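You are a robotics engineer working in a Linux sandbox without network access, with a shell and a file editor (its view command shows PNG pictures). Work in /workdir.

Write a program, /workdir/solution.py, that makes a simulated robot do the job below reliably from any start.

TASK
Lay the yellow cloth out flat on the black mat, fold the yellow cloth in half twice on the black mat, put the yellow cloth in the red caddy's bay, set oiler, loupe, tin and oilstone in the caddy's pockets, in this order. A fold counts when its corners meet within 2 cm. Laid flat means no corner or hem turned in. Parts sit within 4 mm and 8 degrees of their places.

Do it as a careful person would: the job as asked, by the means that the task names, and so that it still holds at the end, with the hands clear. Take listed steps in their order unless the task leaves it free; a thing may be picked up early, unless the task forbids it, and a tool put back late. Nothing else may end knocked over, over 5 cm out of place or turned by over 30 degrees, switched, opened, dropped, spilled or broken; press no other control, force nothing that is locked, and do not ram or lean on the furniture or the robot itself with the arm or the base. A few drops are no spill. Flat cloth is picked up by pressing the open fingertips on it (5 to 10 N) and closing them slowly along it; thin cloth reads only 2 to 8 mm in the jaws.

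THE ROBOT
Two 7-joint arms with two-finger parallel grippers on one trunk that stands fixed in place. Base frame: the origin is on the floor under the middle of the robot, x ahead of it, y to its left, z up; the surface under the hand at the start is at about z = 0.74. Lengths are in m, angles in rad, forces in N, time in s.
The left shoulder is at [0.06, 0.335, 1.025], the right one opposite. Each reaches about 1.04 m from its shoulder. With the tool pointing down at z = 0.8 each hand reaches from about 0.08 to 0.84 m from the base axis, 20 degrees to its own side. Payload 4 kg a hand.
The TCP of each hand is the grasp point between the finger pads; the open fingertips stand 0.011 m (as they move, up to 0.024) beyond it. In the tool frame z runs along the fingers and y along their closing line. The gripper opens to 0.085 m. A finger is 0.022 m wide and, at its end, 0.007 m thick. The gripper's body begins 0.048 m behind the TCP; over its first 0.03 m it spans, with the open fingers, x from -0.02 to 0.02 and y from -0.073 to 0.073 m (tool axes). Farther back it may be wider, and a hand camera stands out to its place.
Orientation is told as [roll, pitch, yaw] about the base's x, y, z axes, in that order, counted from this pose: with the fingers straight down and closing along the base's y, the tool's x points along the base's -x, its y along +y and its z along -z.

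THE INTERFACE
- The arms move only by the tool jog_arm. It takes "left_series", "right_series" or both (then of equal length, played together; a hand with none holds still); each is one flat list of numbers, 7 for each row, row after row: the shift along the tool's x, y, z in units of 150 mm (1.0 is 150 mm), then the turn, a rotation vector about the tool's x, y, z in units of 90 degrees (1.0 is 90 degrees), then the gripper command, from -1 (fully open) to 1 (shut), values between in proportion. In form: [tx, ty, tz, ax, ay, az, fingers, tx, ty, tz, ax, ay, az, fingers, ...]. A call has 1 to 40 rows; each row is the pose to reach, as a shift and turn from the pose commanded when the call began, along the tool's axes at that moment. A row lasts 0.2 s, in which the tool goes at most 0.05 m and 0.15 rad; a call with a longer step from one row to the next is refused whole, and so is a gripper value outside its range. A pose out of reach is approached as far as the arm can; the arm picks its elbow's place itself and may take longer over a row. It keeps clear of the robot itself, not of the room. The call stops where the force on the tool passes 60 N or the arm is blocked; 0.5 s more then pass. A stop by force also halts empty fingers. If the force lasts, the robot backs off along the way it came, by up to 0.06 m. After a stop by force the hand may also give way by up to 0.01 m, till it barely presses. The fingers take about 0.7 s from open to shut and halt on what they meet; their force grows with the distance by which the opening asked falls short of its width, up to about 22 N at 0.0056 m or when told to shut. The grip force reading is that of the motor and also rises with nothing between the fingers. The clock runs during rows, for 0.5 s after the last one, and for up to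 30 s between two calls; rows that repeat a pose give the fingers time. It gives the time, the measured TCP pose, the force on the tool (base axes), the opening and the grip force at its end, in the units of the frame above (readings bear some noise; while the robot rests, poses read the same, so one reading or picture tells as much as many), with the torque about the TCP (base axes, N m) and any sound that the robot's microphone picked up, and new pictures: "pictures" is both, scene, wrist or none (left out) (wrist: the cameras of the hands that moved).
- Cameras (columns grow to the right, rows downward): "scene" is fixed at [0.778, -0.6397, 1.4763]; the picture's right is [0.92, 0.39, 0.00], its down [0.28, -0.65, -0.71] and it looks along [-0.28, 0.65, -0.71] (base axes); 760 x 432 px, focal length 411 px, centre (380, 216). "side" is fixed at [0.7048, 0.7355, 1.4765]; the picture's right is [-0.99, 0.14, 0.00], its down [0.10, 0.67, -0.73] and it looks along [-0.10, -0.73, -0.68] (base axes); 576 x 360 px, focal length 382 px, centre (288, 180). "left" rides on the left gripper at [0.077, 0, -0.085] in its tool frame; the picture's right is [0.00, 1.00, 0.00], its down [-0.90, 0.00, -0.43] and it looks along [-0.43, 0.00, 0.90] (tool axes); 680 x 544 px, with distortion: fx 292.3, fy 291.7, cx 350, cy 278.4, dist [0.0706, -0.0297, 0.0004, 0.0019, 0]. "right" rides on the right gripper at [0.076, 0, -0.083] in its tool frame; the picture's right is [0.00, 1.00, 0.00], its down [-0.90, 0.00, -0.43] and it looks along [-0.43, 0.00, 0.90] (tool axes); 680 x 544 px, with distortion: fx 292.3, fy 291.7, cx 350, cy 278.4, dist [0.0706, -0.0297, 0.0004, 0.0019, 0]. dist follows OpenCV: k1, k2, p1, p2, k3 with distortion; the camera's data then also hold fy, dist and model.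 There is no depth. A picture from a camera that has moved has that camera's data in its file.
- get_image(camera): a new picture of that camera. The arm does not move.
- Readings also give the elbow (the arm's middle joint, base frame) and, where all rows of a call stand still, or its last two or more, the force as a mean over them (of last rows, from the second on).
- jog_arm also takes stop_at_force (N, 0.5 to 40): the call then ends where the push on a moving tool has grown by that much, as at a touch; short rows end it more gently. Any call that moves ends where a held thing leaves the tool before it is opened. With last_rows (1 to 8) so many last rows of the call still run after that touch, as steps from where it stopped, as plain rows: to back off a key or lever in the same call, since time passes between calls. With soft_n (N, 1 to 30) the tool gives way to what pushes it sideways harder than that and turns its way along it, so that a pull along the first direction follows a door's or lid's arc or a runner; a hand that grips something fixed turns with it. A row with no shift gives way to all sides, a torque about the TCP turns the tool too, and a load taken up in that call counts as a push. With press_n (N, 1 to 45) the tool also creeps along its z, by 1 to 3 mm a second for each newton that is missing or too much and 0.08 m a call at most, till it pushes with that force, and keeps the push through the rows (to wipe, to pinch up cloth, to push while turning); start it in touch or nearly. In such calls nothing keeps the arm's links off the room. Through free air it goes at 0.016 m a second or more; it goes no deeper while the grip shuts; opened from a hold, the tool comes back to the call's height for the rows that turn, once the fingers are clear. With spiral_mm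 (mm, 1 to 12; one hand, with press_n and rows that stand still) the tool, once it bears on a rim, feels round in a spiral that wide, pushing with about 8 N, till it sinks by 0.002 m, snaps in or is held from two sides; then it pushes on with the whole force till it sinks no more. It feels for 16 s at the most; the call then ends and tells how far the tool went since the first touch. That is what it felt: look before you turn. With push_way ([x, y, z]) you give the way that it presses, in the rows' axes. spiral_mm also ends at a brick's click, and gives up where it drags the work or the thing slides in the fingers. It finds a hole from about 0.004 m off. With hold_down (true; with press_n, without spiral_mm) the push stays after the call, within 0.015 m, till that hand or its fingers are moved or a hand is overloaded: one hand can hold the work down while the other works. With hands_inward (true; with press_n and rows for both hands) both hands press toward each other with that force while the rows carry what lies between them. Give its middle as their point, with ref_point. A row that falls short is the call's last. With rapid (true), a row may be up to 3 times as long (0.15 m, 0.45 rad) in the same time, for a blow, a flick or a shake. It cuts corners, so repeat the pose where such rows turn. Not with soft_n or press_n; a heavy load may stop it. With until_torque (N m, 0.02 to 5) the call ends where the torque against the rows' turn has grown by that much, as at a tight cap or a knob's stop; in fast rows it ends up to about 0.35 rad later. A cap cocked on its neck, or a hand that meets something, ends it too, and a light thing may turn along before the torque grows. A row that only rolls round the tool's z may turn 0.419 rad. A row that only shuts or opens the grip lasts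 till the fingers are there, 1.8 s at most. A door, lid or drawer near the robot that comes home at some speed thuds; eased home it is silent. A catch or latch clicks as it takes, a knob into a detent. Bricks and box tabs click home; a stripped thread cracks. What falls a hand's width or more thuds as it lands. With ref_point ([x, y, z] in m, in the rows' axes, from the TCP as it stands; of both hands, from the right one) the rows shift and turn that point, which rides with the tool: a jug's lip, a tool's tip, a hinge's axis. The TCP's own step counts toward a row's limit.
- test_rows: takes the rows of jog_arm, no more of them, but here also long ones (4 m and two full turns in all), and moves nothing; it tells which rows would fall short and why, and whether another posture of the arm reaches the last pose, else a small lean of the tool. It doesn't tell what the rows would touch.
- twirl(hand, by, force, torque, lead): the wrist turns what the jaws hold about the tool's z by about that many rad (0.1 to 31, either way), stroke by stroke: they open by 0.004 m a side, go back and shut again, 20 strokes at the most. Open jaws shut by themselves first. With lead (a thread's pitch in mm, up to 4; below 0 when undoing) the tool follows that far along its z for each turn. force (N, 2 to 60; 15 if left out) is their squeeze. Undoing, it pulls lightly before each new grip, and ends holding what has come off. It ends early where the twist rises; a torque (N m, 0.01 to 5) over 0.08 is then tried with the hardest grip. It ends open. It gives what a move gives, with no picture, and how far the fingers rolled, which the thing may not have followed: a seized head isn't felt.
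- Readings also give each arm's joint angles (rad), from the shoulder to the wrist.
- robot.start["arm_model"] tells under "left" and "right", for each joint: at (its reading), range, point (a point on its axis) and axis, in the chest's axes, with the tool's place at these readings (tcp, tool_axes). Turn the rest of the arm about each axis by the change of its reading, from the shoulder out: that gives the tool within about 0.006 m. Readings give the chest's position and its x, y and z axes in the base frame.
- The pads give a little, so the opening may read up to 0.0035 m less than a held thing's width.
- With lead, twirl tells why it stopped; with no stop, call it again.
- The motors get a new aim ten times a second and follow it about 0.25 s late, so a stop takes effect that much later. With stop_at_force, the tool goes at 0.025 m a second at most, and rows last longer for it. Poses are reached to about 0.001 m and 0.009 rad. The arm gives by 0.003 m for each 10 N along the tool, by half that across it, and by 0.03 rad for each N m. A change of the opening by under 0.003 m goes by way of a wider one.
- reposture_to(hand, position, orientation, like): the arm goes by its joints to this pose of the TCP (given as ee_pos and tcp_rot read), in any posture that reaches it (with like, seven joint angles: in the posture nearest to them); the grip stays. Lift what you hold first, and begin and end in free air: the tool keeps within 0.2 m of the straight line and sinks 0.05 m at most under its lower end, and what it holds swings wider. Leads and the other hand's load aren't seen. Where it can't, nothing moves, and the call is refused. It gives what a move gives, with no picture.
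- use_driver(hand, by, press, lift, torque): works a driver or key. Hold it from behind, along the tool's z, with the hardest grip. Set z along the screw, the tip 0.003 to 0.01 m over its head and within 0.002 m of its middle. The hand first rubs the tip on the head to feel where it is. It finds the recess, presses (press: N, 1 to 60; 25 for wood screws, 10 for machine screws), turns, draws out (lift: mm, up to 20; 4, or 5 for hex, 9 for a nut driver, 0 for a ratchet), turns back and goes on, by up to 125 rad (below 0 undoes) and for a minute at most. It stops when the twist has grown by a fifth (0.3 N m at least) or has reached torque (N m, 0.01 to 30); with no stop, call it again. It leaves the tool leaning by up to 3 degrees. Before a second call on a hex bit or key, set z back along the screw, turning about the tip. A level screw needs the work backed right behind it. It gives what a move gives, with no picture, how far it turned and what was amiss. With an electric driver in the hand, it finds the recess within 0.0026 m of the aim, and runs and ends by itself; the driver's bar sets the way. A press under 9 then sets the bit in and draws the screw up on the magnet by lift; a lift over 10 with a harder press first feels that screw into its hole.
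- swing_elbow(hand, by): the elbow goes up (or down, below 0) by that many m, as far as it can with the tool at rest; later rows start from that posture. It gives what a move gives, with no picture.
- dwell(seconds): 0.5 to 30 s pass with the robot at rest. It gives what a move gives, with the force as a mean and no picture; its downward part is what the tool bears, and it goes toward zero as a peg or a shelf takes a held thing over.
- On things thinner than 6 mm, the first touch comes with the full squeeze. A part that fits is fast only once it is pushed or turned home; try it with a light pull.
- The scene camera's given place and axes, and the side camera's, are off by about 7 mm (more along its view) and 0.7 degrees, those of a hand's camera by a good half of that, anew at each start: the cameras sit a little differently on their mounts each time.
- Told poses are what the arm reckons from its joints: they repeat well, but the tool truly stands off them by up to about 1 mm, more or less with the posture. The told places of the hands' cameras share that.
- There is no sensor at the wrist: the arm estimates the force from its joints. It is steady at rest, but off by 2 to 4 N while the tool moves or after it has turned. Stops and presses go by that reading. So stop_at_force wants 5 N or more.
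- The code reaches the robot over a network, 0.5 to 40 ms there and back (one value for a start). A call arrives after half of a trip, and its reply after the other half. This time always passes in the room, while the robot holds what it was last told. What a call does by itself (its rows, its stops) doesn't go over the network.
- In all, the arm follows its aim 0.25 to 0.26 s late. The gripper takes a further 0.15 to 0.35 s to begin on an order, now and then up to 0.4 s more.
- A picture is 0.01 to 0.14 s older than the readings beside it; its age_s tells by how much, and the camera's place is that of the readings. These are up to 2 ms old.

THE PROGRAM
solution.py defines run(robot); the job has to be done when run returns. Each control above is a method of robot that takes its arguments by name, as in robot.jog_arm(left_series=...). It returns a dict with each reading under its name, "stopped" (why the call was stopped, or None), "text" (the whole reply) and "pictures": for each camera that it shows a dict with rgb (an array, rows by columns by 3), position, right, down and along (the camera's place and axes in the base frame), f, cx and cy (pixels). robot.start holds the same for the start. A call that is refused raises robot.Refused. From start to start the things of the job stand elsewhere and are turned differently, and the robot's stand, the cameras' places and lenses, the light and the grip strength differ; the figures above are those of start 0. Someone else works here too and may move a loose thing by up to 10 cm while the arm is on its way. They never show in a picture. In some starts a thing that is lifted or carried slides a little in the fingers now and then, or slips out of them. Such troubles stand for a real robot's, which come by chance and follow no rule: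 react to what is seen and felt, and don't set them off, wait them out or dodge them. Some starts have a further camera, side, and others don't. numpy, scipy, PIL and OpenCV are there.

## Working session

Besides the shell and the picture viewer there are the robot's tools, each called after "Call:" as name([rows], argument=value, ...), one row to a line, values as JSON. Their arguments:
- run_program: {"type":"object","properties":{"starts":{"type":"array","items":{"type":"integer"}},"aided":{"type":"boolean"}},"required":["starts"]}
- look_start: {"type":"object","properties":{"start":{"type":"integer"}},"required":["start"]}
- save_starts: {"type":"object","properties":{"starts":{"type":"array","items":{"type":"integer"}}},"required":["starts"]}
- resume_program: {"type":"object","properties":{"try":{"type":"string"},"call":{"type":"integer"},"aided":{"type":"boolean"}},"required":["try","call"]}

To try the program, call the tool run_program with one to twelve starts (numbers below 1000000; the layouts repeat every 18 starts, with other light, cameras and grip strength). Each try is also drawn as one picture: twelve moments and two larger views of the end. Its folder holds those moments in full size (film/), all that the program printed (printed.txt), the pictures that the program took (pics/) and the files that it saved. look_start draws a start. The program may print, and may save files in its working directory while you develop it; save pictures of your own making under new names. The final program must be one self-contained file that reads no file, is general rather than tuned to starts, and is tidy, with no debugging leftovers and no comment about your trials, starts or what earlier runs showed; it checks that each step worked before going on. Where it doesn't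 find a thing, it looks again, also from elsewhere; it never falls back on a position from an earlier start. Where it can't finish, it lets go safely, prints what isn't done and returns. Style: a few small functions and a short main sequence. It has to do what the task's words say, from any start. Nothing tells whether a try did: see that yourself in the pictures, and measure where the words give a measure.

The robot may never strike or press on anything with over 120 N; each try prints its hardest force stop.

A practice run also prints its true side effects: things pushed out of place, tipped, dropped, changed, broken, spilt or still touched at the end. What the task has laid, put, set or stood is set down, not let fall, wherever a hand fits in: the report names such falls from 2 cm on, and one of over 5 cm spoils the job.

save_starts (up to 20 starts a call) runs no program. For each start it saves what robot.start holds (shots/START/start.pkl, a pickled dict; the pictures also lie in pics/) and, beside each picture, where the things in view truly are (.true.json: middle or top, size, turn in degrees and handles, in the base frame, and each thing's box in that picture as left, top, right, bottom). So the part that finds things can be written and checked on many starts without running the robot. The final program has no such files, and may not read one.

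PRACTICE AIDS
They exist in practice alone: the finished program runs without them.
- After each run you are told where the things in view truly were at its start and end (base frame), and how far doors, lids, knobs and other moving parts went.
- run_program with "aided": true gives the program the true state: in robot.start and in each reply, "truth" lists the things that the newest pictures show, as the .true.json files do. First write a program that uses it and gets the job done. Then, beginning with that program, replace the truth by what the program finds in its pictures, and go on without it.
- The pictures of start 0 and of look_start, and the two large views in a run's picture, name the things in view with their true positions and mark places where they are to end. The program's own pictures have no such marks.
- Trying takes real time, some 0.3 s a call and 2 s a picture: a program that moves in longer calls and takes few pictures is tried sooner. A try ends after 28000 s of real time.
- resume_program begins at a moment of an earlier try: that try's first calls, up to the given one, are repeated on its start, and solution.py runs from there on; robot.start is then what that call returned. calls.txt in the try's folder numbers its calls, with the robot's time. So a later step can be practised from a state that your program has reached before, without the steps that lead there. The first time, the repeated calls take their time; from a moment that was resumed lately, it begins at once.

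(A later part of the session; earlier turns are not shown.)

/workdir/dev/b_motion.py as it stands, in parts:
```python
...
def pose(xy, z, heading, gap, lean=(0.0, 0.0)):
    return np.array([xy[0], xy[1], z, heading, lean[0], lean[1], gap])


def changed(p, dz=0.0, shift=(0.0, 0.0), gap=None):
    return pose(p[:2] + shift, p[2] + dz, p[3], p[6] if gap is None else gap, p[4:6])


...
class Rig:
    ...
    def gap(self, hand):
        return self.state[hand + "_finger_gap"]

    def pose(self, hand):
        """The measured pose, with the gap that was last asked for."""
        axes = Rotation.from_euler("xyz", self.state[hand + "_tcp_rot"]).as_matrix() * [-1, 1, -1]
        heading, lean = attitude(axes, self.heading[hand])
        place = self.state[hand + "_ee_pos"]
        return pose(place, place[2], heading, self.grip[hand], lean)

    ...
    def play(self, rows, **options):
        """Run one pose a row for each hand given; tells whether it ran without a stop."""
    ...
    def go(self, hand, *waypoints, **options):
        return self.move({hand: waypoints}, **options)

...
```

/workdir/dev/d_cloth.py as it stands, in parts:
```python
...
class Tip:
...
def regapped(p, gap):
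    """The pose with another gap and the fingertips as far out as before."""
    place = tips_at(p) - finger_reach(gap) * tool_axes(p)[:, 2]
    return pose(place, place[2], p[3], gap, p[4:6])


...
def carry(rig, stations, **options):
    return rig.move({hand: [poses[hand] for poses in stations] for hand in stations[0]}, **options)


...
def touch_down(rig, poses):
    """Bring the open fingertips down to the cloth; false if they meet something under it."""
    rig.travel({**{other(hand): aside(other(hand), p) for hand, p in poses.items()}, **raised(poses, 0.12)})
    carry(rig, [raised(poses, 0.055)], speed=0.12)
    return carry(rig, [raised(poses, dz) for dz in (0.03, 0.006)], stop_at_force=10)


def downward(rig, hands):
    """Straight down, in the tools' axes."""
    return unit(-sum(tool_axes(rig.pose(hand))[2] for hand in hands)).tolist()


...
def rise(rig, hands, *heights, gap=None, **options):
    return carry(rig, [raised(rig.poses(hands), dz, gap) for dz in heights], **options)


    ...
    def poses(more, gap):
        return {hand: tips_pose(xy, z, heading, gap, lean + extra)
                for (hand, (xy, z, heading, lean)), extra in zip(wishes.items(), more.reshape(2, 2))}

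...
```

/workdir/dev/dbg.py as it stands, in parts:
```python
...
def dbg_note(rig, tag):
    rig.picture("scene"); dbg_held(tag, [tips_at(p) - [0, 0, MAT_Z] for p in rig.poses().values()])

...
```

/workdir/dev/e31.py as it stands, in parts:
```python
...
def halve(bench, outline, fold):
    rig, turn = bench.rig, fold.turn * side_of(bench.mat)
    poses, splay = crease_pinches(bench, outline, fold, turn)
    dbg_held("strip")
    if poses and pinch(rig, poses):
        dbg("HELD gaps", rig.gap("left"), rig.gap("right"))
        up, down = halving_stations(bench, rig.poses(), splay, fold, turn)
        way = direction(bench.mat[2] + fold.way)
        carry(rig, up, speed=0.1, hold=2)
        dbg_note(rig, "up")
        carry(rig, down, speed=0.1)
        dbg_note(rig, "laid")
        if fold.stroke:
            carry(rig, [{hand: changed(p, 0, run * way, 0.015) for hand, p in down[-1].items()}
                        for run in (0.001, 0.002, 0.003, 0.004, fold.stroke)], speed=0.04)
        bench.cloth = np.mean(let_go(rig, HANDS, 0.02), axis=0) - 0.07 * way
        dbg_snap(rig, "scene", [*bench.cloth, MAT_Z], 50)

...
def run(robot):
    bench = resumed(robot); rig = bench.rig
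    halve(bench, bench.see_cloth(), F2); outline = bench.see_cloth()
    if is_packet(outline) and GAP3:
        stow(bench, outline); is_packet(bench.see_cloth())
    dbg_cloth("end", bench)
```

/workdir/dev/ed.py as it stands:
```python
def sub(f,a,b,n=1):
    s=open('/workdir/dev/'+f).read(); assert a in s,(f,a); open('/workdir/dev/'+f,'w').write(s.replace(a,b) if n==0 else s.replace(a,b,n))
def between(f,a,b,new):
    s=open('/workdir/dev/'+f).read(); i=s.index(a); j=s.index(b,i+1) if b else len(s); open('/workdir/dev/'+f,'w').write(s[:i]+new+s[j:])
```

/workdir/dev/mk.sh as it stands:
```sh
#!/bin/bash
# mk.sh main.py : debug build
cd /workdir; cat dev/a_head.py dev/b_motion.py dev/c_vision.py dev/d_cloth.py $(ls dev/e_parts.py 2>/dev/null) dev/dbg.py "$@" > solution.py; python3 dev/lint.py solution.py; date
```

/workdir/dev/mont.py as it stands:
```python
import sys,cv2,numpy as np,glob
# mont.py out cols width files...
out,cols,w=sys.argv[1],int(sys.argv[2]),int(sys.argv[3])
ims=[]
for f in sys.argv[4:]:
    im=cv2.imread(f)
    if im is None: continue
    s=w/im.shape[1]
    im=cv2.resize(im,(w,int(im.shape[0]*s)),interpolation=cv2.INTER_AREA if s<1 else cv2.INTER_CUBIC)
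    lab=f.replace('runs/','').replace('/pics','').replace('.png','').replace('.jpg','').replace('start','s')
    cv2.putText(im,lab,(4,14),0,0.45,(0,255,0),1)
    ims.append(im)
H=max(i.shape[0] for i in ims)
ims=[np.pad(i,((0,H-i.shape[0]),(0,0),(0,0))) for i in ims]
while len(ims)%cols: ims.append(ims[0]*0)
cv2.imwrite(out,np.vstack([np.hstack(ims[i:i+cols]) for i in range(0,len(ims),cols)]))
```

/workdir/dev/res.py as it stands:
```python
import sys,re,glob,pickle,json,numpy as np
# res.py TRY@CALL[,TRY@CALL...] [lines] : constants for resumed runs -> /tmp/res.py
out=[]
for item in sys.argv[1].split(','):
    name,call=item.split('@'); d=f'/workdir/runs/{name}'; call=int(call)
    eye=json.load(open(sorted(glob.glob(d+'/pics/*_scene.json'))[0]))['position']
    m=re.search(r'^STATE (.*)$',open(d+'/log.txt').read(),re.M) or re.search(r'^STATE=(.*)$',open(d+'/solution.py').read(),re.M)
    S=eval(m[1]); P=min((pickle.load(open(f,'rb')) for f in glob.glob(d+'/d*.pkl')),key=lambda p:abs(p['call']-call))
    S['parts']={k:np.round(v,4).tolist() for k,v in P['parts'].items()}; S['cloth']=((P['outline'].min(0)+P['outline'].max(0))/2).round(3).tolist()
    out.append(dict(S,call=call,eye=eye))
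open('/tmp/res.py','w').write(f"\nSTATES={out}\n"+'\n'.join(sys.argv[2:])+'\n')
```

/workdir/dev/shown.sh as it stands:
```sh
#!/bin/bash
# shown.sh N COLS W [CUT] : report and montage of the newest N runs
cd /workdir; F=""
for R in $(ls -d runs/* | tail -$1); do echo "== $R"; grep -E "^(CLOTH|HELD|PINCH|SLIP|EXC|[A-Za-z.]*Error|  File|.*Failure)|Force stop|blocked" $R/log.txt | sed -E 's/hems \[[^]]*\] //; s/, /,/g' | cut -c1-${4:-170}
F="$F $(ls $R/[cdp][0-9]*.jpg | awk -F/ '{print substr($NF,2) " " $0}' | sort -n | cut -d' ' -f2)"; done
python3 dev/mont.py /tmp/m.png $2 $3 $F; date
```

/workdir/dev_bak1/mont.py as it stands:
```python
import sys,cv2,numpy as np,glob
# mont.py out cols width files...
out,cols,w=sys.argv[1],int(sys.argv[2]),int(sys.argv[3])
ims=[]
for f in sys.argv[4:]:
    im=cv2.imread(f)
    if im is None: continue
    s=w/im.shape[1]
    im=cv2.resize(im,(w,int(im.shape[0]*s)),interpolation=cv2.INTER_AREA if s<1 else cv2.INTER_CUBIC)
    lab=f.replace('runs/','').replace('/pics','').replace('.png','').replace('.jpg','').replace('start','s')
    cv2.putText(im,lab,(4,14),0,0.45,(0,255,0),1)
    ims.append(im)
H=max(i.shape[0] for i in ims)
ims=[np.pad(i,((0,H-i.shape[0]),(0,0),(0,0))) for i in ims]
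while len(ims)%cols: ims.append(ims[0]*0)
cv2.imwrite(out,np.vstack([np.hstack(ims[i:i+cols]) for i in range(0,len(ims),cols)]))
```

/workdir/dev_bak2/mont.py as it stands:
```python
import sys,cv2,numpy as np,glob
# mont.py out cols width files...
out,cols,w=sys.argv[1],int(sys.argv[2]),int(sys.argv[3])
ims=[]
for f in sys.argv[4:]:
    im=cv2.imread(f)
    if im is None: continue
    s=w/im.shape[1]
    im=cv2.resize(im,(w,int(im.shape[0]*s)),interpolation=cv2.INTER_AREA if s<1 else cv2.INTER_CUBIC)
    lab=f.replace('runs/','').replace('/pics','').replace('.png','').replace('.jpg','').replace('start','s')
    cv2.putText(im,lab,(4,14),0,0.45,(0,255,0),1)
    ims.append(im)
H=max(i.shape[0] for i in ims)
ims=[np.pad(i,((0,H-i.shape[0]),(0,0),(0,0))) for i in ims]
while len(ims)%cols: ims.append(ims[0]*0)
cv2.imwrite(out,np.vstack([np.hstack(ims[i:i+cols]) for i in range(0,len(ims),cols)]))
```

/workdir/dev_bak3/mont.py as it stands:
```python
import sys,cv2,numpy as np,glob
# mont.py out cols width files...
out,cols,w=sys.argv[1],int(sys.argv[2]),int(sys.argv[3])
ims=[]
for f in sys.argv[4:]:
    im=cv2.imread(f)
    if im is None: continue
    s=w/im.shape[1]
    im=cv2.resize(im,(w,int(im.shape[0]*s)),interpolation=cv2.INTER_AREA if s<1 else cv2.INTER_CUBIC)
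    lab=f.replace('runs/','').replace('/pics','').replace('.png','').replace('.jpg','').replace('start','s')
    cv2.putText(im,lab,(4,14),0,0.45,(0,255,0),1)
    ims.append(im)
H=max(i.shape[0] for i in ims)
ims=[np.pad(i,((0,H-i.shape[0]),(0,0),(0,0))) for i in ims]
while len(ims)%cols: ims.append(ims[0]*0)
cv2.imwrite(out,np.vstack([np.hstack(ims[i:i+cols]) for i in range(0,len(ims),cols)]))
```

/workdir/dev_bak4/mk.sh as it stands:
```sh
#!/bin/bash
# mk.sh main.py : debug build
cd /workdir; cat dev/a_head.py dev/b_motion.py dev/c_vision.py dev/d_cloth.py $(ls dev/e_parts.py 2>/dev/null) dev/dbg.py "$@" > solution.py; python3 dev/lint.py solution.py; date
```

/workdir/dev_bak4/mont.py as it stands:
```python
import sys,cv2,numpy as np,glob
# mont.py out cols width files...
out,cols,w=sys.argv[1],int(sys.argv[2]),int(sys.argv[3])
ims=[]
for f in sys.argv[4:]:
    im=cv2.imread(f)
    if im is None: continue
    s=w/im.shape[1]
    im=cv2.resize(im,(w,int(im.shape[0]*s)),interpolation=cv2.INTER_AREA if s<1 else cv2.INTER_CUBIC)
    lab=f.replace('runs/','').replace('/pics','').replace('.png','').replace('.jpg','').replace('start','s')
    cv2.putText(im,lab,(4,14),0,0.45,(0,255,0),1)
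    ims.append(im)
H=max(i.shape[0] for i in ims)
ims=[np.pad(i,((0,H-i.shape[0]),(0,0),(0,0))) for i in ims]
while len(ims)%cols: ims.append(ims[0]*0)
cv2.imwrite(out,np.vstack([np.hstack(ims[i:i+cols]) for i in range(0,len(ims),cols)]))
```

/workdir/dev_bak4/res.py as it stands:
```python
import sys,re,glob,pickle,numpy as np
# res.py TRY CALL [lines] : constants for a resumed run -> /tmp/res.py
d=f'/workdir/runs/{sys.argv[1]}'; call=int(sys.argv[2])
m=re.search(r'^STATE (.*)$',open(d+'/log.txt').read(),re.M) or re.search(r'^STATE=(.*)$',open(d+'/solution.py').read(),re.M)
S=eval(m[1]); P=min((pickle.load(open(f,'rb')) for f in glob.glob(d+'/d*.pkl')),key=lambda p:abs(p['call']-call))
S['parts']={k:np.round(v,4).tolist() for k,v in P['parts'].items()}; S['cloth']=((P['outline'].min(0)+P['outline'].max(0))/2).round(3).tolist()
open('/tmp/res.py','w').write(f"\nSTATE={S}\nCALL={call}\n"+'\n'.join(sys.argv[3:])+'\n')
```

View /tmp/m.png

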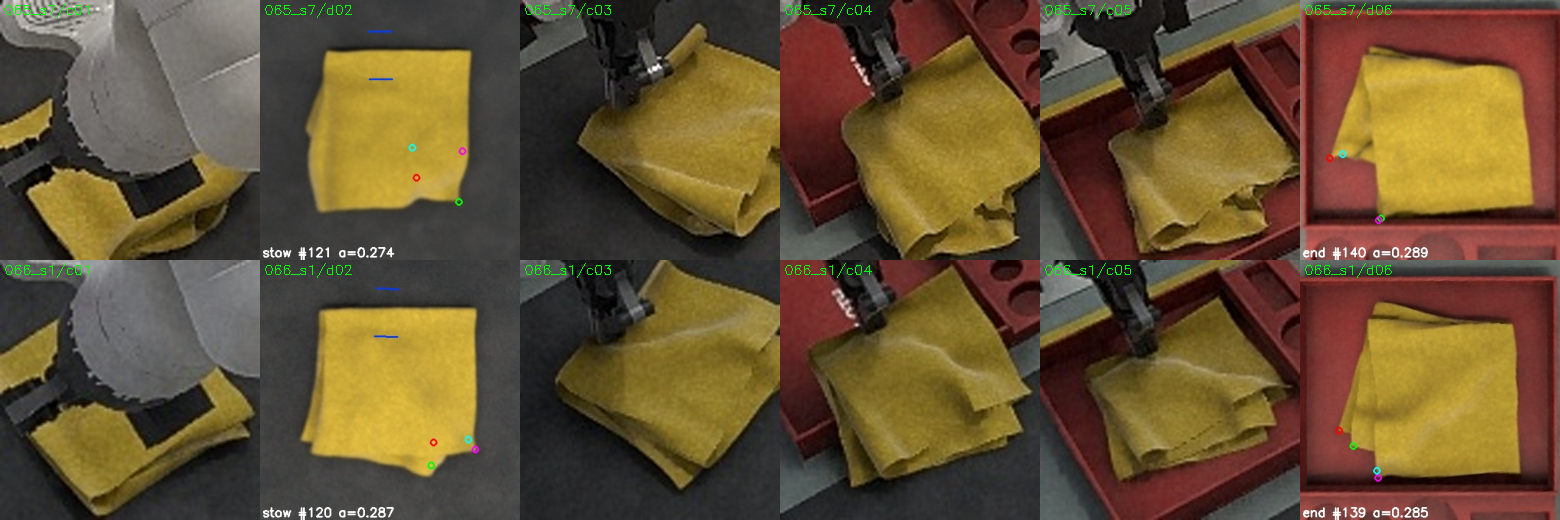

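```bash
cd /workdir && cat > dev/pin.py <<'EOF'
import sys,re
# pin.py TRY MARK N : short form of N calls after the first line with MARK
L=open(f'/workdir/runs/{sys.argv[1]}/log.txt').read().split('\n'); i=next(k for k,l in enumerate(L) if sys.argv[2] in l)
i=next(k for k in range(i,len(L)) if 'press_n' in L[k])-1; print(sys.argv[1])
for l in L[i:]:
    if not l.startswith('  #'): continue
    print(' ',l.split()[1],' | '.join(f"z{float(m[0].split(',')[2])*1000-743:.0f} g{float(m[1])*1000:.1f} F{m[2]}" for m in re.findall(r'[lr] \[(.*?)\] gap=(\S+) F=(\[.*?\])',l)),re.findall(r'row \d+ \(\w',l))
    if 'press_n' not in l and 'stop_at' not in l: break
EOF
for r in 065_start7 066_start1; do python3 dev/pin.py $r "HELD strip"; done; for r in 063_start15 064_start1 064_start7 064_start8; do python3 dev/pin.py $r "CLOTH fold2"; done; python3 dev/pin.py 064_start8 "CLOTH fold1"
```

```text
065_start7
  t=255.9 z31 g46.0 F[2.8, -0.9, -0.2] | z30 g45.6 F[1.7, 0.8, -1.1] []
  t=267.8 z28 g4.8 F[2.7, 0.3, 8.9] | z29 g4.0 F[3.7, 0.9, 8.7] []
  t=269.4 z42 g4.4 F[1.3, -0.6, -0.4] | z41 g2.3 F[0.9, 1.3, -2.0] []
066_start1
  t=245.3 z31 g45.6 F[1.1, -1.4, 0.8] | z31 g46.4 F[0.4, 0.5, -0.8] []
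  t=259.2 z28 g3.1 F[-2.0, -2.0, 8.9] | z27 g3.5 F[0.7, 1.4, 9.3] []
  t=260.5 z44 g2.7 F[-0.1, -1.1, -2.1] | z42 g2.7 F[0.5, 0.5, -1.3] []
063_start15
  t=256.8 z26 g70.3 F[0.2, 0.8, 0.2] | z26 g70.3 F[-0.1, 0.7, -0.1] []
  t=263.1 z28 g3.7 F[0.1, -0.8, 9.2] | z28 g4.4 F[-1.1, 0.9, 9.6] []
  t=264.2 z43 g3.7 F[-0.7, 0.1, -2.3] | z41 g4.1 F[0.1, 0.9, -0.8] []
064_start1
  t=244.9 z26 g70.6 F[0.4, 0.8, 1.4] | z26 g69.8 F[0.5, 1.6, -0.8] []
  t=251.1 z28 g3.9 F[1.5, -0.6, 9.2] | z29 g5.9 F[1.9, 2.8, 7.5] []
  t=252.7 z42 g3.5 F[-0.4, -2.2, -0.2] | z42 g3.1 F[0.5, 2.5, -2.4] []
064_start7
  t=256.5 z26 g70.5 F[1.3, -0.6, 0.2] | z25 g69.9 F[2.5, 0.4, 2.7] []
  t=268.8 z27 g3.6 F[1.9, 0.0, 9.3] | z28 g7.5 F[-0.7, 2.0, 7.8] []
  t=269.9 z43 g3.2 F[1.7, -3.4, -1.2] | z43 g7.2 F[1.0, 2.2, -2.0] []
064_start8
  t=282.3 z27 g70.5 F[1.0, -1.8, 0.7] | z27 g70.5 F[-2.4, -0.1, 2.0] []
  t=294.0 z28 g4.8 F[0.4, -0.7, 8.5] | z28 g4.0 F[-3.2, 0.8, 8.6] []
  t=295.2 z43 g4.0 F[0.5, -2.9, -0.8] | z42 g3.6 F[-2.1, 0.7, 0.2] []
064_start8
  t=242.7 z29 g40.0 F[-0.1, -0.6, 1.7] | z29 g40.0 F[0.0, -2.3, 0.1] []
  t=254.8 z25 g2.3 F[0.3, 0.2, 9.1] | z26 g3.2 F[0.9, 1.2, 8.1] []
  t=256.0 z41 g2.3 F[-0.5, 0.6, 0.1] | z40 g2.9 F[-0.1, 1.0, -1.2] []
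```

```bash
cd /workdir && sed -i 's/dbg("HELD gaps", rig.gap("left"), rig.gap("right"))/dbg_note(rig, "pinched " + str([rig.gap("left"), rig.gap("right")]))/; s/        dbg_snap(rig, "scene", \[\*bench.cloth, MAT_Z\], 50)//' dev/e31.py && sed -i 's/; outline = bench.see_cloth()$/; outline = bench.see_cloth(); dbg_snap(rig, "scene", [*bench.cloth, MAT_Z], 50)/' dev/e31.py && python3 dev/res.py 057_start15@111,064_start7@104,064_start1@103 "F2=FOLDS[1]._replace(gap=0.085,hang=0.11,run=0.15,start=(-0.17,0),way=0.0,lean=0.2,stroke=0.08); DEPTH=0.016; GAP3=0" && dev/mk.sh /tmp/res.py dev/e31.py
```

```text
unused: ['put_cloth_away', 'set_part', 'STATES']
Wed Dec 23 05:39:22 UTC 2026
```

Call:
resume_program(try="064_start7", call=104, aided=true)

```text
start 7: the program ran to its end; ended at 282 s after 19 calls; force stops 0; side effects: none; picture: runs/067_start7/film.png
truly, at the start (base frame, m): yellow cloth middle [0.344, -0.173, 0.757], its own corners [[0.271, -0.233, 0.741], [0.3, -0.135, 0.741], [0.358, -0.042, 0.741], [0.314, -0.217, 0.742]], 26% lying open; black mat top [0.67, 0.145, 0.743], turned -90.0 degrees; red caddy's bay top [0.732, -0.21, 0.744], turned -90.0 degrees; black loupe middle [0.477, -0.125, 0.76], turned -107.0 degrees; small oiler middle [0.412, -0.244, 0.799], turned 134.0 degrees; marking blue tin middle [0.389, 0.031, 0.756], turned 131.0 degrees; orange oilstone middle [0.525, -0.311, 0.752], turned 108.0 degrees; blue lead middle [0.562, -0.475, 0.746]; red caddy middle [0.7, -0.21, 0.755], turned -90.0 degrees; blue plug middle [0.682, -0.433, 0.751], turned -90.0 degrees; blue plug middle [0.682, -0.517, 0.751], turned -90.0 degrees; yellow plug middle [0.682, -0.583, 0.751], turned -90.0 degrees; yellow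 lead middle [0.562, -0.625, 0.746]; yellow plug middle [0.682, -0.667, 0.751], turned -90.0 degrees
truly, at the end (base frame, m): yellow cloth middle [0.669, 0.121, 0.749], its own corners [[0.573, 0.088, 0.746], [0.598, 0.063, 0.756], [0.606, 0.053, 0.747], [0.592, 0.065, 0.748]], 27% lying open; black mat top [0.67, 0.145, 0.743], turned -90.0 degrees; red caddy's bay top [0.732, -0.21, 0.744], turned -90.0 degrees; black loupe middle [0.477, -0.125, 0.76], turned -107.0 degrees; small oiler middle [0.412, -0.244, 0.799], turned 134.0 degrees; marking blue tin middle [0.389, 0.031, 0.756], turned 131.0 degrees; orange oilstone middle [0.525, -0.311, 0.752], turned 108.0 degrees; red caddy middle [0.7, -0.21, 0.755], turned -90.0 degrees; blue lead middle [0.562, -0.475, 0.746]; blue plug middle [0.682, -0.433, 0.751], turned -90.0 degrees; blue plug middle [0.682, -0.517, 0.751], turned -90.0 degrees
```

Call:
resume_program(try="064_start1", call=103, aided=true)

```text
start 1: the program ran to its end; ended at 271 s after 19 calls; force stops 0; side effects: none; picture: runs/068_start1/film.png
truly, at the start (base frame, m): yellow cloth middle [0.387, -0.197, 0.756], its own corners [[0.313, -0.264, 0.741], [0.369, -0.156, 0.741], [0.421, -0.118, 0.762], [0.328, -0.276, 0.744]], 25% lying open; black mat top [0.67, 0.095, 0.743], turned -90.0 degrees; red caddy's bay top [0.732, -0.26, 0.744], turned -90.0 degrees; black loupe middle [0.413, -0.075, 0.76], turned -11.0 degrees; small oiler middle [0.525, -0.432, 0.799], turned 89.0 degrees; marking blue tin middle [0.468, -0.208, 0.756], turned -169.0 degrees; orange oilstone middle [0.483, -0.337, 0.752], turned 46.0 degrees; red caddy middle [0.7, -0.26, 0.755], turned -90.0 degrees; blue plug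 middle [0.682, -0.483, 0.751], turned -90.0 degrees; blue lead middle [0.562, -0.525, 0.746]; blue plug middle [0.682, -0.567, 0.751], turned -90.0 degrees; yellow plug middle [0.682, -0.633, 0.751], turned -90.0 degrees; yellow lead middle [0.562, -0.675, 0.746]
truly, at the end (base frame, m): yellow cloth middle [0.692, 0.074, 0.75], its own corners [[0.604, 0.047, 0.753], [0.621, 0.006, 0.744], [0.618, 0.002, 0.744], [0.626, 0.026, 0.744]], 28% lying open; black mat top [0.67, 0.095, 0.743], turned -90.0 degrees; red caddy's bay top [0.732, -0.26, 0.744], turned -90.0 degrees; black loupe middle [0.413, -0.075, 0.76], turned -11.0 degrees; small oiler middle [0.525, -0.432, 0.799], turned 89.0 degrees; marking blue tin middle [0.468, -0.208, 0.756], turned -169.0 degrees; orange oilstone middle [0.483, -0.337, 0.752], turned 46.0 degrees; red caddy middle [0.7, -0.26, 0.755], turned -90.0 degrees; blue lead middle [0.562, -0.525, 0.746]; blue plug middle [0.682, -0.483, 0.751], turned -90.0 degrees; blue plug middle [0.682, -0.567, 0.751], turned -90.0 degrees
```

```bash
cd /workdir && dev/shown.sh 2 4 300
```

```text
== runs/067_start7
HELD strip False [[494,53,5],[495,49,10],[792,37,3],[792,38,1]]
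HELD pinched [0.0044,0.004] [[648,154,22],[645,65,21]] [[520,56,5],[529,51,10],[744,35,4],[745,35,1]]
HELD up [[501,159,132],[501,69,131]] [[516,70,1],[485,56,10],[507,50,25],[504,50,20]]
HELD laid [[651,160,18],[652,70,18]] [[520,65,2],[535,53,8],[567,43,3],[551,53,1]]
CLOTH end [[0.573,0.088,0.746],[0.598,0.063,0.756],[0.606,0.053,0.747],[0.592,0.065,0.748]] 0.27 0.773 spread 0.048 #123
== runs/068_start1
HELD strip False [[781,-17,1],[502,-2,1],[499,-6,1],[774,-18,8]]
HELD pinched [0.0039,0.0047] [[643,106,21],[638,8,21]] [[748,-7,1],[545,-7,1],[544,-12,1],[732,-11,7]]
HELD up [[501,116,132],[501,17,132]] [[523,35,18],[496,6,29],[496,-2,31],[525,21,37]]
HELD laid [[650,115,16],[650,17,17]] [[560,52,2],[557,-2,1],[554,-8,4],[584,34,1]]
CLOTH end [[0.604,0.047,0.753],[0.621,0.006,0.744],[0.618,0.002,0.744],[0.626,0.026,0.744]] 0.28 0.786 spread 0.047 #122
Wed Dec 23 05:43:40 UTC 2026
```

View /tmp/m.png

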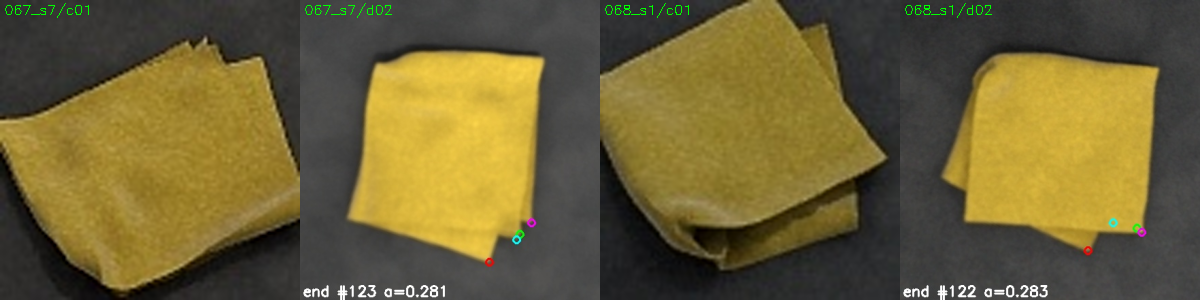

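```bash
cd /workdir && cat >> dev/e31.py <<'EOF'

def shut_along(rig, poses, only=None):
    rows, count = {}, int(max(map(rig.gap, only or poses)) / STEP) + 2
    for hand, p in poses.items():
        p = changed(p, rig.pose(hand)[2] - regapped(p, rig.gap(hand))[2])
        gaps = np.linspace(rig.gap(hand), 0, count) if only is None or hand in only else np.full(count, rig.grip[hand])
        rows[hand] = [regapped(p, gap) for gap in np.pad(gaps, (WAIT, 2), "edge")]
    return rig.play(rows, press_n=PRESS, push_way=downward(rig, poses))

def pinch(rig, poses):
    touch_down(rig, poses)
    for only in (ORDER if len(poses) == 2 else [None]):
        any(shut_along(rig, poses, only) for _ in range(12))
        dbg_note(rig, "shut " + str([rig.gap(h) for h in poses]))
    rise(rig, poses, 0.022, gap=0, speed=0.04)
    return True
EOF
python3 dev/res.py 057_start15@111,064_start7@104,064_start1@103 "F2=FOLDS[1]._replace(gap=0.048,inset=0.011,hang=0.125,run=0.17,start=(-0.17,0),way=0.0,lean=0.2,stroke=0.05); DEPTH=0.016; GAP3=0; PRESS=18; STEP=0.0035; WAIT=4; ORDER=[None]" && dev/mk.sh /tmp/res.py dev/e31.py
```

```text
unused: ['put_cloth_away', 'set_part', 'STATES']
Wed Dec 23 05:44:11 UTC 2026
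```

Call:
resume_program(try="064_start7", call=104, aided=true)

```text
start 7: the program ran to its end; ended at 283 s after 20 calls; force stops 0; side effects: none; picture: runs/069_start7/film.png
truly, at the start (base frame, m): yellow cloth middle [0.344, -0.173, 0.757], its own corners [[0.271, -0.233, 0.741], [0.3, -0.135, 0.741], [0.358, -0.042, 0.741], [0.314, -0.217, 0.742]], 26% lying open; black mat top [0.67, 0.145, 0.743], turned -90.0 degrees; red caddy's bay top [0.732, -0.21, 0.744], turned -90.0 degrees; black loupe middle [0.477, -0.125, 0.76], turned -107.0 degrees; small oiler middle [0.412, -0.244, 0.799], turned 134.0 degrees; marking blue tin middle [0.389, 0.031, 0.756], turned 131.0 degrees; orange oilstone middle [0.525, -0.311, 0.752], turned 108.0 degrees; blue lead middle [0.562, -0.475, 0.746]; red caddy middle [0.7, -0.21, 0.755], turned -90.0 degrees; blue plug middle [0.682, -0.433, 0.751], turned -90.0 degrees; blue plug middle [0.682, -0.517, 0.751], turned -90.0 degrees; yellow plug middle [0.682, -0.583, 0.751], turned -90.0 degrees; yellow lead middle [0.562, -0.625, 0.746]; yellow plug middle [0.682, -0.667, 0.751], turned -90.0 degrees
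truly, at the end (base frame, m): yellow cloth middle [0.631, 0.101, 0.748], its own corners [[0.55, 0.038, 0.747], [0.587, 0.02, 0.758], [0.584, 0.02, 0.747], [0.55, 0.045, 0.744]], 29% lying open; black mat top [0.67, 0.145, 0.743], turned -90.0 degrees; red caddy's bay top [0.732, -0.21, 0.744], turned -90.0 degrees; black loupe middle [0.477, -0.125, 0.76], turned -107.0 degrees; small oiler middle [0.412, -0.244, 0.799], turned 134.0 degrees; marking blue tin middle [0.389, 0.031, 0.756], turned 131.0 degrees; orange oilstone middle [0.525, -0.311, 0.752], turned 108.0 degrees; red caddy middle [0.7, -0.21, 0.755], turned -90.0 degrees; blue lead middle [0.562, -0.475, 0.746]; blue plug middle [0.682, -0.433, 0.751], turned -90.0 degrees; blue plug middle [0.682, -0.517, 0.751], turned -90.0 degrees
```

```bash
cd /workdir && echo "PRESS=10; ORDER=[['left'],['right']]" >> /tmp/res.py && dev/mk.sh /tmp/res.py dev/e31.py
```

```text
unused: ['put_cloth_away', 'set_part', 'STATES']
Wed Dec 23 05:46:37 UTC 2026
```

Call:
resume_program(try="064_start7", call=104, aided=true)

```text
start 7: the program ran to its end; ended at 291 s after 22 calls; force stops 0; side effects: none; picture: runs/070_start7/film.png
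truly, at the start (base frame, m): yellow cloth middle [0.344, -0.173, 0.757], its own corners [[0.271, -0.233, 0.741], [0.3, -0.135, 0.741], [0.358, -0.042, 0.741], [0.314, -0.217, 0.742]], 26% lying open; black mat top [0.67, 0.145, 0.743], turned -90.0 degrees; red caddy's bay top [0.732, -0.21, 0.744], turned -90.0 degrees; black loupe middle [0.477, -0.125, 0.76], turned -107.0 degrees; small oiler middle [0.412, -0.244, 0.799], turned 134.0 degrees; marking blue tin middle [0.389, 0.031, 0.756], turned 131.0 degrees; orange oilstone middle [0.525, -0.311, 0.752], turned 108.0 degrees; blue lead middle [0.562, -0.475, 0.746]; red caddy middle [0.7, -0.21, 0.755], turned -90.0 degrees; blue plug middle [0.682, -0.433, 0.751], turned -90.0 degrees; blue plug middle [0.682, -0.517, 0.751], turned -90.0 degrees; yellow plug middle [0.682, -0.583, 0.751], turned -90.0 degrees; yellow lead middle [0.562, -0.625, 0.746]; yellow plug middle [0.682, -0.667, 0.751], turned -90.0 degrees
truly, at the end (base frame, m): yellow cloth middle [0.62, 0.112, 0.747], its own corners [[0.542, 0.05, 0.747], [0.556, 0.042, 0.757], [0.558, 0.043, 0.746], [0.542, 0.056, 0.744]], 27% lying open; black mat top [0.67, 0.145, 0.743], turned -90.0 degrees; red caddy's bay top [0.732, -0.21, 0.744], turned -90.0 degrees; black loupe middle [0.477, -0.125, 0.76], turned -107.0 degrees; small oiler middle [0.412, -0.244, 0.799], turned 134.0 degrees; marking blue tin middle [0.389, 0.031, 0.756], turned 131.0 degrees; orange oilstone middle [0.525, -0.311, 0.752], turned 108.0 degrees; red caddy middle [0.7, -0.21, 0.755], turned -90.0 degrees; blue lead middle [0.562, -0.475, 0.746]; blue plug middle [0.682, -0.433, 0.751], turned -90.0 degrees; blue plug middle [0.682, -0.517, 0.751], turned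 -90.0 degrees
```

```bash
cd /workdir && dev/shown.sh 2 4 300
```

```text
== runs/069_start7
HELD strip False [[494,53,5],[495,49,10],[792,37,3],[792,38,1]]
HELD shut [0.0032,0.004] [[654,159,5],[650,60,6]] [[521,57,5],[529,55,11],[762,30,2],[780,40,1]]
HELD pinched [0.0029,0.004] [[648,159,13],[646,59,12]] [[518,58,4],[525,55,10],[757,31,3],[776,42,1]]
HELD up [[501,165,146],[501,64,146]] [[494,47,7],[479,42,25],[499,33,34],[496,49,7]]
HELD laid [[671,165,17],[671,64,17]] [[544,39,3],[556,37,10],[582,23,7],[548,46,1]]
CLOTH end [[0.55,0.038,0.747],[0.587,0.02,0.758],[0.584,0.02,0.747],[0.55,0.045,0.744]] 0.29 0.771 spread 0.045 #124
== runs/070_start7
HELD strip False [[494,53,5],[495,49,10],[792,37,3],[792,38,1]]
HELD shut [0.0036,0.0488] [[652,158,5],[647,58,6]] [[499,79,5],[503,79,12],[791,55,4],[791,53,1]]
HELD shut [0.0036,0.0068] [[649,159,5],[646,58,6]] [[515,63,4],[519,63,12],[763,36,2],[775,43,1]]
HELD pinched [0.0032,0.0036] [[646,161,20],[642,57,20]] [[512,64,5],[515,64,11],[754,31,3],[769,41,1]]
HELD up [[500,167,145],[500,62,145]] [[493,50,5],[479,48,18],[504,47,15],[501,53,4]]
HELD laid [[671,167,17],[671,63,17]] [[538,50,2],[543,48,12],[558,43,3],[542,56,1]]
CLOTH end [[0.542,0.05,0.747],[0.556,0.042,0.757],[0.558,0.043,0.746],[0.542,0.056,0.744]] 0.27 0.77 spread 0.021 #126
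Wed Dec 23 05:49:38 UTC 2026
```

View /tmp/m.png

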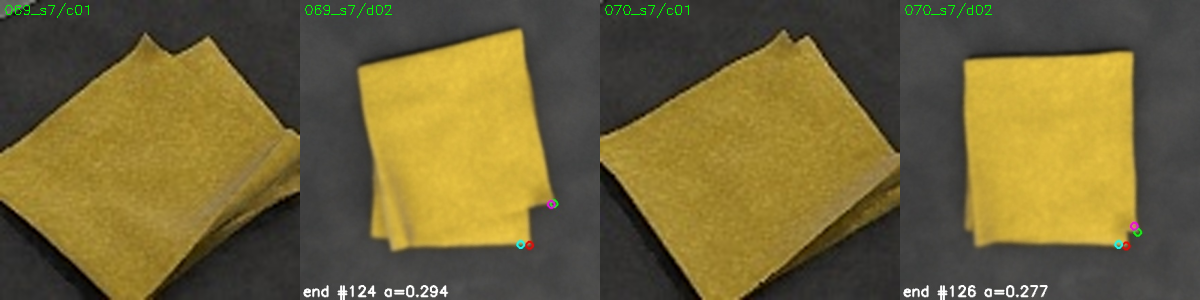

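```bash
cd /workdir && cat >> dev/e31.py <<'EOF'

def shut_along(rig, poses, ends):
    rows, count = {}, int(max(abs(rig.gap(hand) - end) for hand, end in ends.items()) / STEP) + 2
    for hand, p in poses.items():
        p = changed(p, rig.pose(hand)[2] - regapped(p, rig.gap(hand))[2])
        gaps = np.linspace(rig.gap(hand), ends[hand], count) if hand in ends else np.full(count, rig.grip[hand])
        rows[hand] = [regapped(p, gap) for gap in np.pad(gaps, (WAIT, 2), "edge")]
    return rig.play(rows, press_n=PRESS, push_way=downward(rig, poses))

def pinch(rig, poses):
    touch_down(rig, poses)
    for step in (ORDER if len(poses) == 2 else [{h: 0 for h in poses}]):
        if isinstance(step, dict):
            any(shut_along(rig, poses, step) for _ in range(12))
        else:
            hand, *steps = step
            rig.go(hand, *[changed(regapped(poses[hand], gap), dz) for dz, gap in steps], speed=0.04)
        dbg_note(rig, "shut " + str([rig.gap(h) for h in poses]))
    carry(rig, [{h: changed(regapped(p, 0), 0.022) for h, p in poses.items()}], speed=0.04)
    return True
EOF
sed -i 's/changed(p, 0, run \* way, 0.015)/changed(p, 0, run * way, OPEN)/' dev/e31.py
echo "OPEN=0.022; ORDER=[{'left':0},{'right':0.02},('right',(0.008,0.02),(0.008,0.015),(0.008,0.01),(0.008,0.005),(0.008,0))]" >> /tmp/res.py && dev/mk.sh /tmp/res.py dev/e31.py
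```

```text
unused: ['put_cloth_away', 'set_part', 'STATES']
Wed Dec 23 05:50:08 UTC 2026
```

Call:
resume_program(try="064_start7", call=104, aided=true)

```text
start 7: the program ran to its end; ended at 295 s after 24 calls; force stops 0; side effects: none; picture: runs/071_start7/film.png
truly, at the start (base frame, m): yellow cloth middle [0.344, -0.173, 0.757], its own corners [[0.271, -0.233, 0.741], [0.3, -0.135, 0.741], [0.358, -0.042, 0.741], [0.314, -0.217, 0.742]], 26% lying open; black mat top [0.67, 0.145, 0.743], turned -90.0 degrees; red caddy's bay top [0.732, -0.21, 0.744], turned -90.0 degrees; black loupe middle [0.477, -0.125, 0.76], turned -107.0 degrees; small oiler middle [0.412, -0.244, 0.799], turned 134.0 degrees; marking blue tin middle [0.389, 0.031, 0.756], turned 131.0 degrees; orange oilstone middle [0.525, -0.311, 0.752], turned 108.0 degrees; blue lead middle [0.562, -0.475, 0.746]; red caddy middle [0.7, -0.21, 0.755], turned -90.0 degrees; blue plug middle [0.682, -0.433, 0.751], turned -90.0 degrees; blue plug middle [0.682, -0.517, 0.751], turned -90.0 degrees; yellow plug middle [0.682, -0.583, 0.751], turned -90.0 degrees; yellow lead middle [0.562, -0.625, 0.746]; yellow plug middle [0.682, -0.667, 0.751], turned -90.0 degrees
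truly, at the end (base frame, m): yellow cloth middle [0.617, 0.126, 0.749], its own corners [[0.521, 0.094, 0.754], [0.558, 0.054, 0.759], [0.558, 0.051, 0.749], [0.534, 0.095, 0.744]], 29% lying open; black mat top [0.67, 0.145, 0.743], turned -90.0 degrees; red caddy's bay top [0.732, -0.21, 0.744], turned -90.0 degrees; black loupe middle [0.477, -0.125, 0.76], turned -107.0 degrees; small oiler middle [0.412, -0.244, 0.799], turned 134.0 degrees; marking blue tin middle [0.389, 0.031, 0.756], turned 131.0 degrees; orange oilstone middle [0.525, -0.311, 0.752], turned 108.0 degrees; red caddy middle [0.7, -0.21, 0.755], turned -90.0 degrees; blue lead middle [0.562, -0.475, 0.746]; blue plug middle [0.682, -0.433, 0.751], turned -90.0 degrees; blue plug middle [0.682, -0.517, 0.751], turned -90.0 degrees
```

Call:
resume_program(try="064_start1", call=103, aided=true)

```text
start 1: the program ran to its end; ended at 283 s after 24 calls; force stops 0; side effects: none; picture: runs/072_start1/film.png
truly, at the start (base frame, m): yellow cloth middle [0.387, -0.197, 0.756], its own corners [[0.313, -0.264, 0.741], [0.369, -0.156, 0.741], [0.421, -0.118, 0.762], [0.328, -0.276, 0.744]], 25% lying open; black mat top [0.67, 0.095, 0.743], turned -90.0 degrees; red caddy's bay top [0.732, -0.26, 0.744], turned -90.0 degrees; black loupe middle [0.413, -0.075, 0.76], turned -11.0 degrees; small oiler middle [0.525, -0.432, 0.799], turned 89.0 degrees; marking blue tin middle [0.468, -0.208, 0.756], turned -169.0 degrees; orange oilstone middle [0.483, -0.337, 0.752], turned 46.0 degrees; red caddy middle [0.7, -0.26, 0.755], turned -90.0 degrees; blue plug middle [0.682, -0.483, 0.751], turned -90.0 degrees; blue lead middle [0.562, -0.525, 0.746]; blue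 plug middle [0.682, -0.567, 0.751], turned -90.0 degrees; yellow plug middle [0.682, -0.633, 0.751], turned -90.0 degrees; yellow lead middle [0.562, -0.675, 0.746]
truly, at the end (base frame, m): yellow cloth middle [0.62, 0.074, 0.748], its own corners [[0.525, 0.052, 0.744], [0.534, 0.022, 0.747], [0.565, -0.012, 0.744], [0.569, 0.001, 0.744]], 31% lying open; black mat top [0.67, 0.095, 0.743], turned -90.0 degrees; red caddy's bay top [0.732, -0.26, 0.744], turned -90.0 degrees; black loupe middle [0.413, -0.075, 0.76], turned -11.0 degrees; small oiler middle [0.525, -0.432, 0.799], turned 89.0 degrees; marking blue tin middle [0.468, -0.208, 0.756], turned -169.0 degrees; orange oilstone middle [0.483, -0.337, 0.752], turned 46.0 degrees; red caddy middle [0.7, -0.26, 0.755], turned -90.0 degrees; blue lead middle [0.562, -0.525, 0.746]; blue plug middle [0.682, -0.483, 0.751], turned -90.0 degrees; blue plug middle [0.682, -0.567, 0.751], turned -90.0 degrees
```

```bash
cd /workdir && dev/shown.sh 2 4 300
```

```text
== runs/071_start7
HELD strip False [[494,53,5],[495,49,10],[792,37,3],[792,38,1]]
HELD shut [0.0032,0.0488] [[651,157,5],[647,59,6]] [[500,76,5],[504,75,12],[791,59,5],[792,56,1]]
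HELD shut [0.0032,0.0196] [[649,158,5],[647,58,6]] [[513,64,4],[516,64,10],[778,50,4],[780,49,1]]
HELD shut [0.0032,0.0056] [[649,158,5],[641,57,7]] [[513,64,4],[516,64,10],[761,35,3],[767,37,1]]
HELD pinched [0.0029,0.002] [[646,163,19],[643,57,23]] [[512,64,5],[516,64,10],[759,41,4],[765,42,1]]
HELD up [[500,168,146],[501,60,146]] [[534,88,1],[468,57,17],[517,60,13],[544,93,1]]
HELD laid [[671,167,17],[671,62,17]] [[517,94,6],[543,59,18],[557,51,7],[539,93,1]]
CLOTH end [[0.521,0.094,0.754],[0.558,0.054,0.759],[0.558,0.051,0.749],[0.534,0.095,0.744]] 0.29 0.772 spread 0.057 #128
== runs/072_start1
HELD strip False [[781,-17,1],[502,-2,1],[499,-6,1],[774,-18,8]]
HELD shut [0.0031,0.0488] [[647,111,5],[641,2,5]] [[781,1,1],[507,14,1],[505,14,2],[774,0,8]]
HELD shut [0.0031,0.0195] [[645,112,5],[639,3,6]] [[767,-6,1],[516,5,1],[515,3,2],[760,-6,7]]
HELD shut [0.0031,0.0039] [[645,112,5],[639,0,8]] [[764,-7,1],[516,5,1],[537,-14,1],[749,-12,7]]
HELD pinched [0.0031,0.0031] [[642,115,18],[638,0,23]] [[759,-6,1],[515,5,1],[532,-13,1],[744,-10,7]]
HELD up [[500,123,147],[500,8,144]] [[530,56,1],[487,25,2],[495,-2,27],[516,8,30]]
HELD laid [[670,123,16],[671,9,18]] [[525,52,1],[531,23,4],[561,-12,1],[569,1,1]]
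CLOTH end [[0.525,0.052,0.744],[0.534,0.022,0.747],[0.565,-0.012,0.744],[0.569,0.001,0.744]] 0.31 0.763 spread 0.075 #127
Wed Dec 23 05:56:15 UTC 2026
```

View /tmp/m.png

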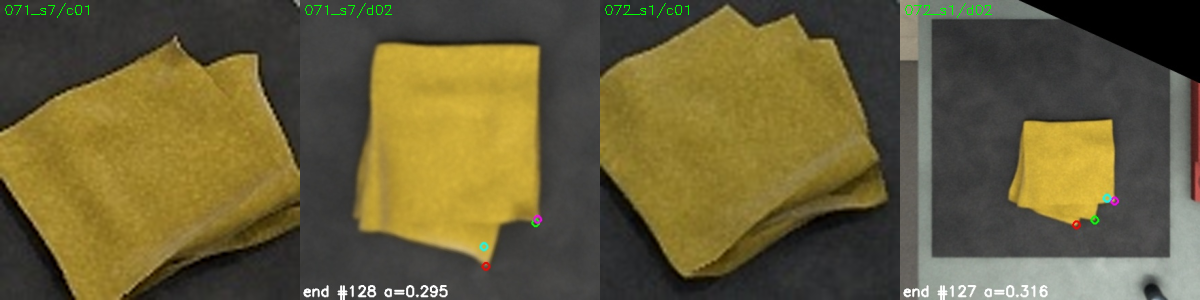

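```bash
cd /workdir && python3 - <<'EOF'
exec(open('/workdir/dev/ed.py').read())
sub('e31.py','''            hand, *steps = step
            rig.go(hand, *[changed(regapped(poses[hand], gap), dz) for dz, gap in steps], speed=0.04)''','''            hands, *steps = step
            carry(rig, [{hand: changed(regapped(poses[hand], gap), dz) for hand in hands} for dz, gap in steps], speed=0.04)
            continue''')
EOF
python3 dev/res.py 057_start15@111,064_start7@104,064_start1@103 "F2=FOLDS[1]._replace(gap=0.044,inset=0.016,hang=0.105,run=0.15,start=(-0.17,0),way=0.0,lean=0.0,stroke=0); DEPTH=0.016; GAP3=0; PRESS=9; STEP=0.0035; WAIT=4" "ORDER=[{'left':0.018,'right':0.018},(HANDS,(0.01,0.022),(0.012,0.066),(0.012,0.066),(0.012,0.066),(0.006,0.066)),{'left':0,'right':0}]" && dev/mk.sh /tmp/res.py dev/e31.py
```

```text
UNDEFINED OPEN in halve
unused: ['put_cloth_away', 'set_part', 'STATES']
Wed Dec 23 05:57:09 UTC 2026
```

Call:
resume_program(try="064_start7", call=104, aided=true)

```text
start 7: the program ran to its end; ended at 289 s after 22 calls; force stops 0; side effects: none; picture: runs/073_start7/film.png
truly, at the start (base frame, m): yellow cloth middle [0.344, -0.173, 0.757], its own corners [[0.271, -0.233, 0.741], [0.3, -0.135, 0.741], [0.358, -0.042, 0.741], [0.314, -0.217, 0.742]], 26% lying open; black mat top [0.67, 0.145, 0.743], turned -90.0 degrees; red caddy's bay top [0.732, -0.21, 0.744], turned -90.0 degrees; black loupe middle [0.477, -0.125, 0.76], turned -107.0 degrees; small oiler middle [0.412, -0.244, 0.799], turned 134.0 degrees; marking blue tin middle [0.389, 0.031, 0.756], turned 131.0 degrees; orange oilstone middle [0.525, -0.311, 0.752], turned 108.0 degrees; blue lead middle [0.562, -0.475, 0.746]; red caddy middle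 [0.7, -0.21, 0.755], turned -90.0 degrees; blue plug middle [0.682, -0.433, 0.751], turned -90.0 degrees; blue plug middle [0.682, -0.517, 0.751], turned -90.0 degrees; yellow plug middle [0.682, -0.583, 0.751], turned -90.0 degrees; yellow lead middle [0.562, -0.625, 0.746]; yellow plug middle [0.682, -0.667, 0.751], turned -90.0 degrees
truly, at the end (base frame, m): yellow cloth middle [0.608, 0.112, 0.75], its own corners [[0.533, 0.046, 0.749], [0.548, 0.039, 0.753], [0.556, 0.041, 0.744], [0.523, 0.068, 0.744]], 26% lying open; black mat top [0.67, 0.145, 0.743], turned -90.0 degrees; red caddy's bay top [0.732, -0.21, 0.744], turned -90.0 degrees; black loupe middle [0.477, -0.125, 0.76], turned -107.0 degrees; small oiler middle [0.412, -0.244, 0.799], turned 134.0 degrees; marking blue tin middle [0.389, 0.031, 0.756], turned 131.0 degrees; orange oilstone middle [0.525, -0.311, 0.752], turned 108.0 degrees; red caddy middle [0.7, -0.21, 0.755], turned -90.0 degrees; blue lead middle [0.562, -0.475, 0.746]; blue plug middle [0.682, -0.433, 0.751], turned -90.0 degrees; blue plug middle [0.682, -0.517, 0.751], turned -90.0 degrees
```

Call:
resume_program(try="064_start1", call=103, aided=true)

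```text
start 1: the program ran to its end; ended at 277 s after 22 calls; force stops 0; side effects: none; picture: runs/074_start1/film.png
truly, at the start (base frame, m): yellow cloth middle [0.387, -0.197, 0.756], its own corners [[0.313, -0.264, 0.741], [0.369, -0.156, 0.741], [0.421, -0.118, 0.762], [0.328, -0.276, 0.744]], 25% lying open; black mat top [0.67, 0.095, 0.743], turned -90.0 degrees; red caddy's bay top [0.732, -0.26, 0.744], turned -90.0 degrees; black loupe middle [0.413, -0.075, 0.76], turned -11.0 degrees; small oiler middle [0.525, -0.432, 0.799], turned 89.0 degrees; marking blue tin middle [0.468, -0.208, 0.756], turned -169.0 degrees; orange oilstone middle [0.483, -0.337, 0.752], turned 46.0 degrees; red caddy middle [0.7, -0.26, 0.755], turned -90.0 degrees; blue plug middle [0.682, -0.483, 0.751], turned -90.0 degrees; blue lead middle [0.562, -0.525, 0.746]; blue plug middle [0.682, -0.567, 0.751], turned -90.0 degrees; yellow plug middle [0.682, -0.633, 0.751], turned -90.0 degrees; yellow lead middle [0.562, -0.675, 0.746]
truly, at the end (base frame, m): yellow cloth middle [0.617, 0.066, 0.749], its own corners [[0.546, -0.002, 0.749], [0.554, -0.001, 0.748], [0.542, 0.016, 0.749], [0.569, -0.01, 0.744]], 25% lying open; black mat top [0.67, 0.095, 0.743], turned -90.0 degrees; red caddy's bay top [0.732, -0.26, 0.744], turned -90.0 degrees; black loupe middle [0.413, -0.075, 0.76], turned -11.0 degrees; small oiler middle [0.525, -0.432, 0.799], turned 89.0 degrees; marking blue tin middle [0.468, -0.208, 0.756], turned -169.0 degrees; orange oilstone middle [0.483, -0.337, 0.752], turned 46.0 degrees; red caddy middle [0.7, -0.26, 0.755], turned -90.0 degrees; blue lead middle [0.562, -0.525, 0.746]; blue plug middle [0.682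, -0.483, 0.751], turned -90.0 degrees; blue plug middle [0.682, -0.567, 0.751], turned -90.0 degrees
```

```bash
cd /workdir && dev/shown.sh 2 4 300
```

```text
== runs/073_start7
HELD strip False [[494,53,5],[495,49,10],[792,37,3],[792,38,1]]
HELD shut [0.0175,0.0175] [[652,154,6],[648,63,6]] [[503,54,4],[511,49,10],[782,38,2],[788,41,1]]
HELD shut [0.0036,0.0044] [[649,153,6],[644,65,7]] [[524,43,4],[545,36,8],[758,39,2],[776,52,1]]
HELD pinched [0.0032,0.0044] [[647,153,20],[644,63,21]] [[527,44,5],[546,37,9],[754,40,3],[771,53,1]]
HELD up [[501,160,125],[502,70,126]] [[484,49,3],[471,40,28],[520,51,9],[534,65,1]]
HELD laid [[651,159,16],[650,69,17]] [[535,46,5],[550,39,11],[555,41,1],[523,68,1]]
CLOTH end [[0.533,0.046,0.749],[0.548,0.039,0.753],[0.556,0.041,0.744],[0.523,0.068,0.744]] 0.26 0.773 spread 0.043 #126
== runs/074_start1
HELD strip False [[781,-17,1],[502,-2,1],[499,-6,1],[774,-18,8]]
HELD shut [0.0179,0.0175] [[644,106,6],[644,7,6]] [[772,-17,1],[516,-7,1],[515,-10,2],[765,-17,8]]
HELD shut [0.0043,0.0062] [[646,106,5],[638,8,6]] [[747,-24,1],[547,-11,1],[548,-13,2],[730,-24,7]]
HELD pinched [0.0043,0.0055] [[641,108,20],[639,5,19]] [[746,-21,1],[550,-10,1],[552,-14,2],[730,-22,7]]
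HELD up [[501,117,124],[501,13,125]] [[486,0,11],[489,3,24],[481,19,16],[516,-5,26]]
HELD laid [[650,118,15],[650,15,15]] [[546,-2,8],[556,-2,6],[543,16,11],[569,-10,1]]
CLOTH end [[0.546,-0.002,0.749],[0.554,-0.001,0.748],[0.542,0.016,0.749],[0.569,-0.01,0.744]] 0.25 0.779 spread 0.037 #125
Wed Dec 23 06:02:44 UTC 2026
```

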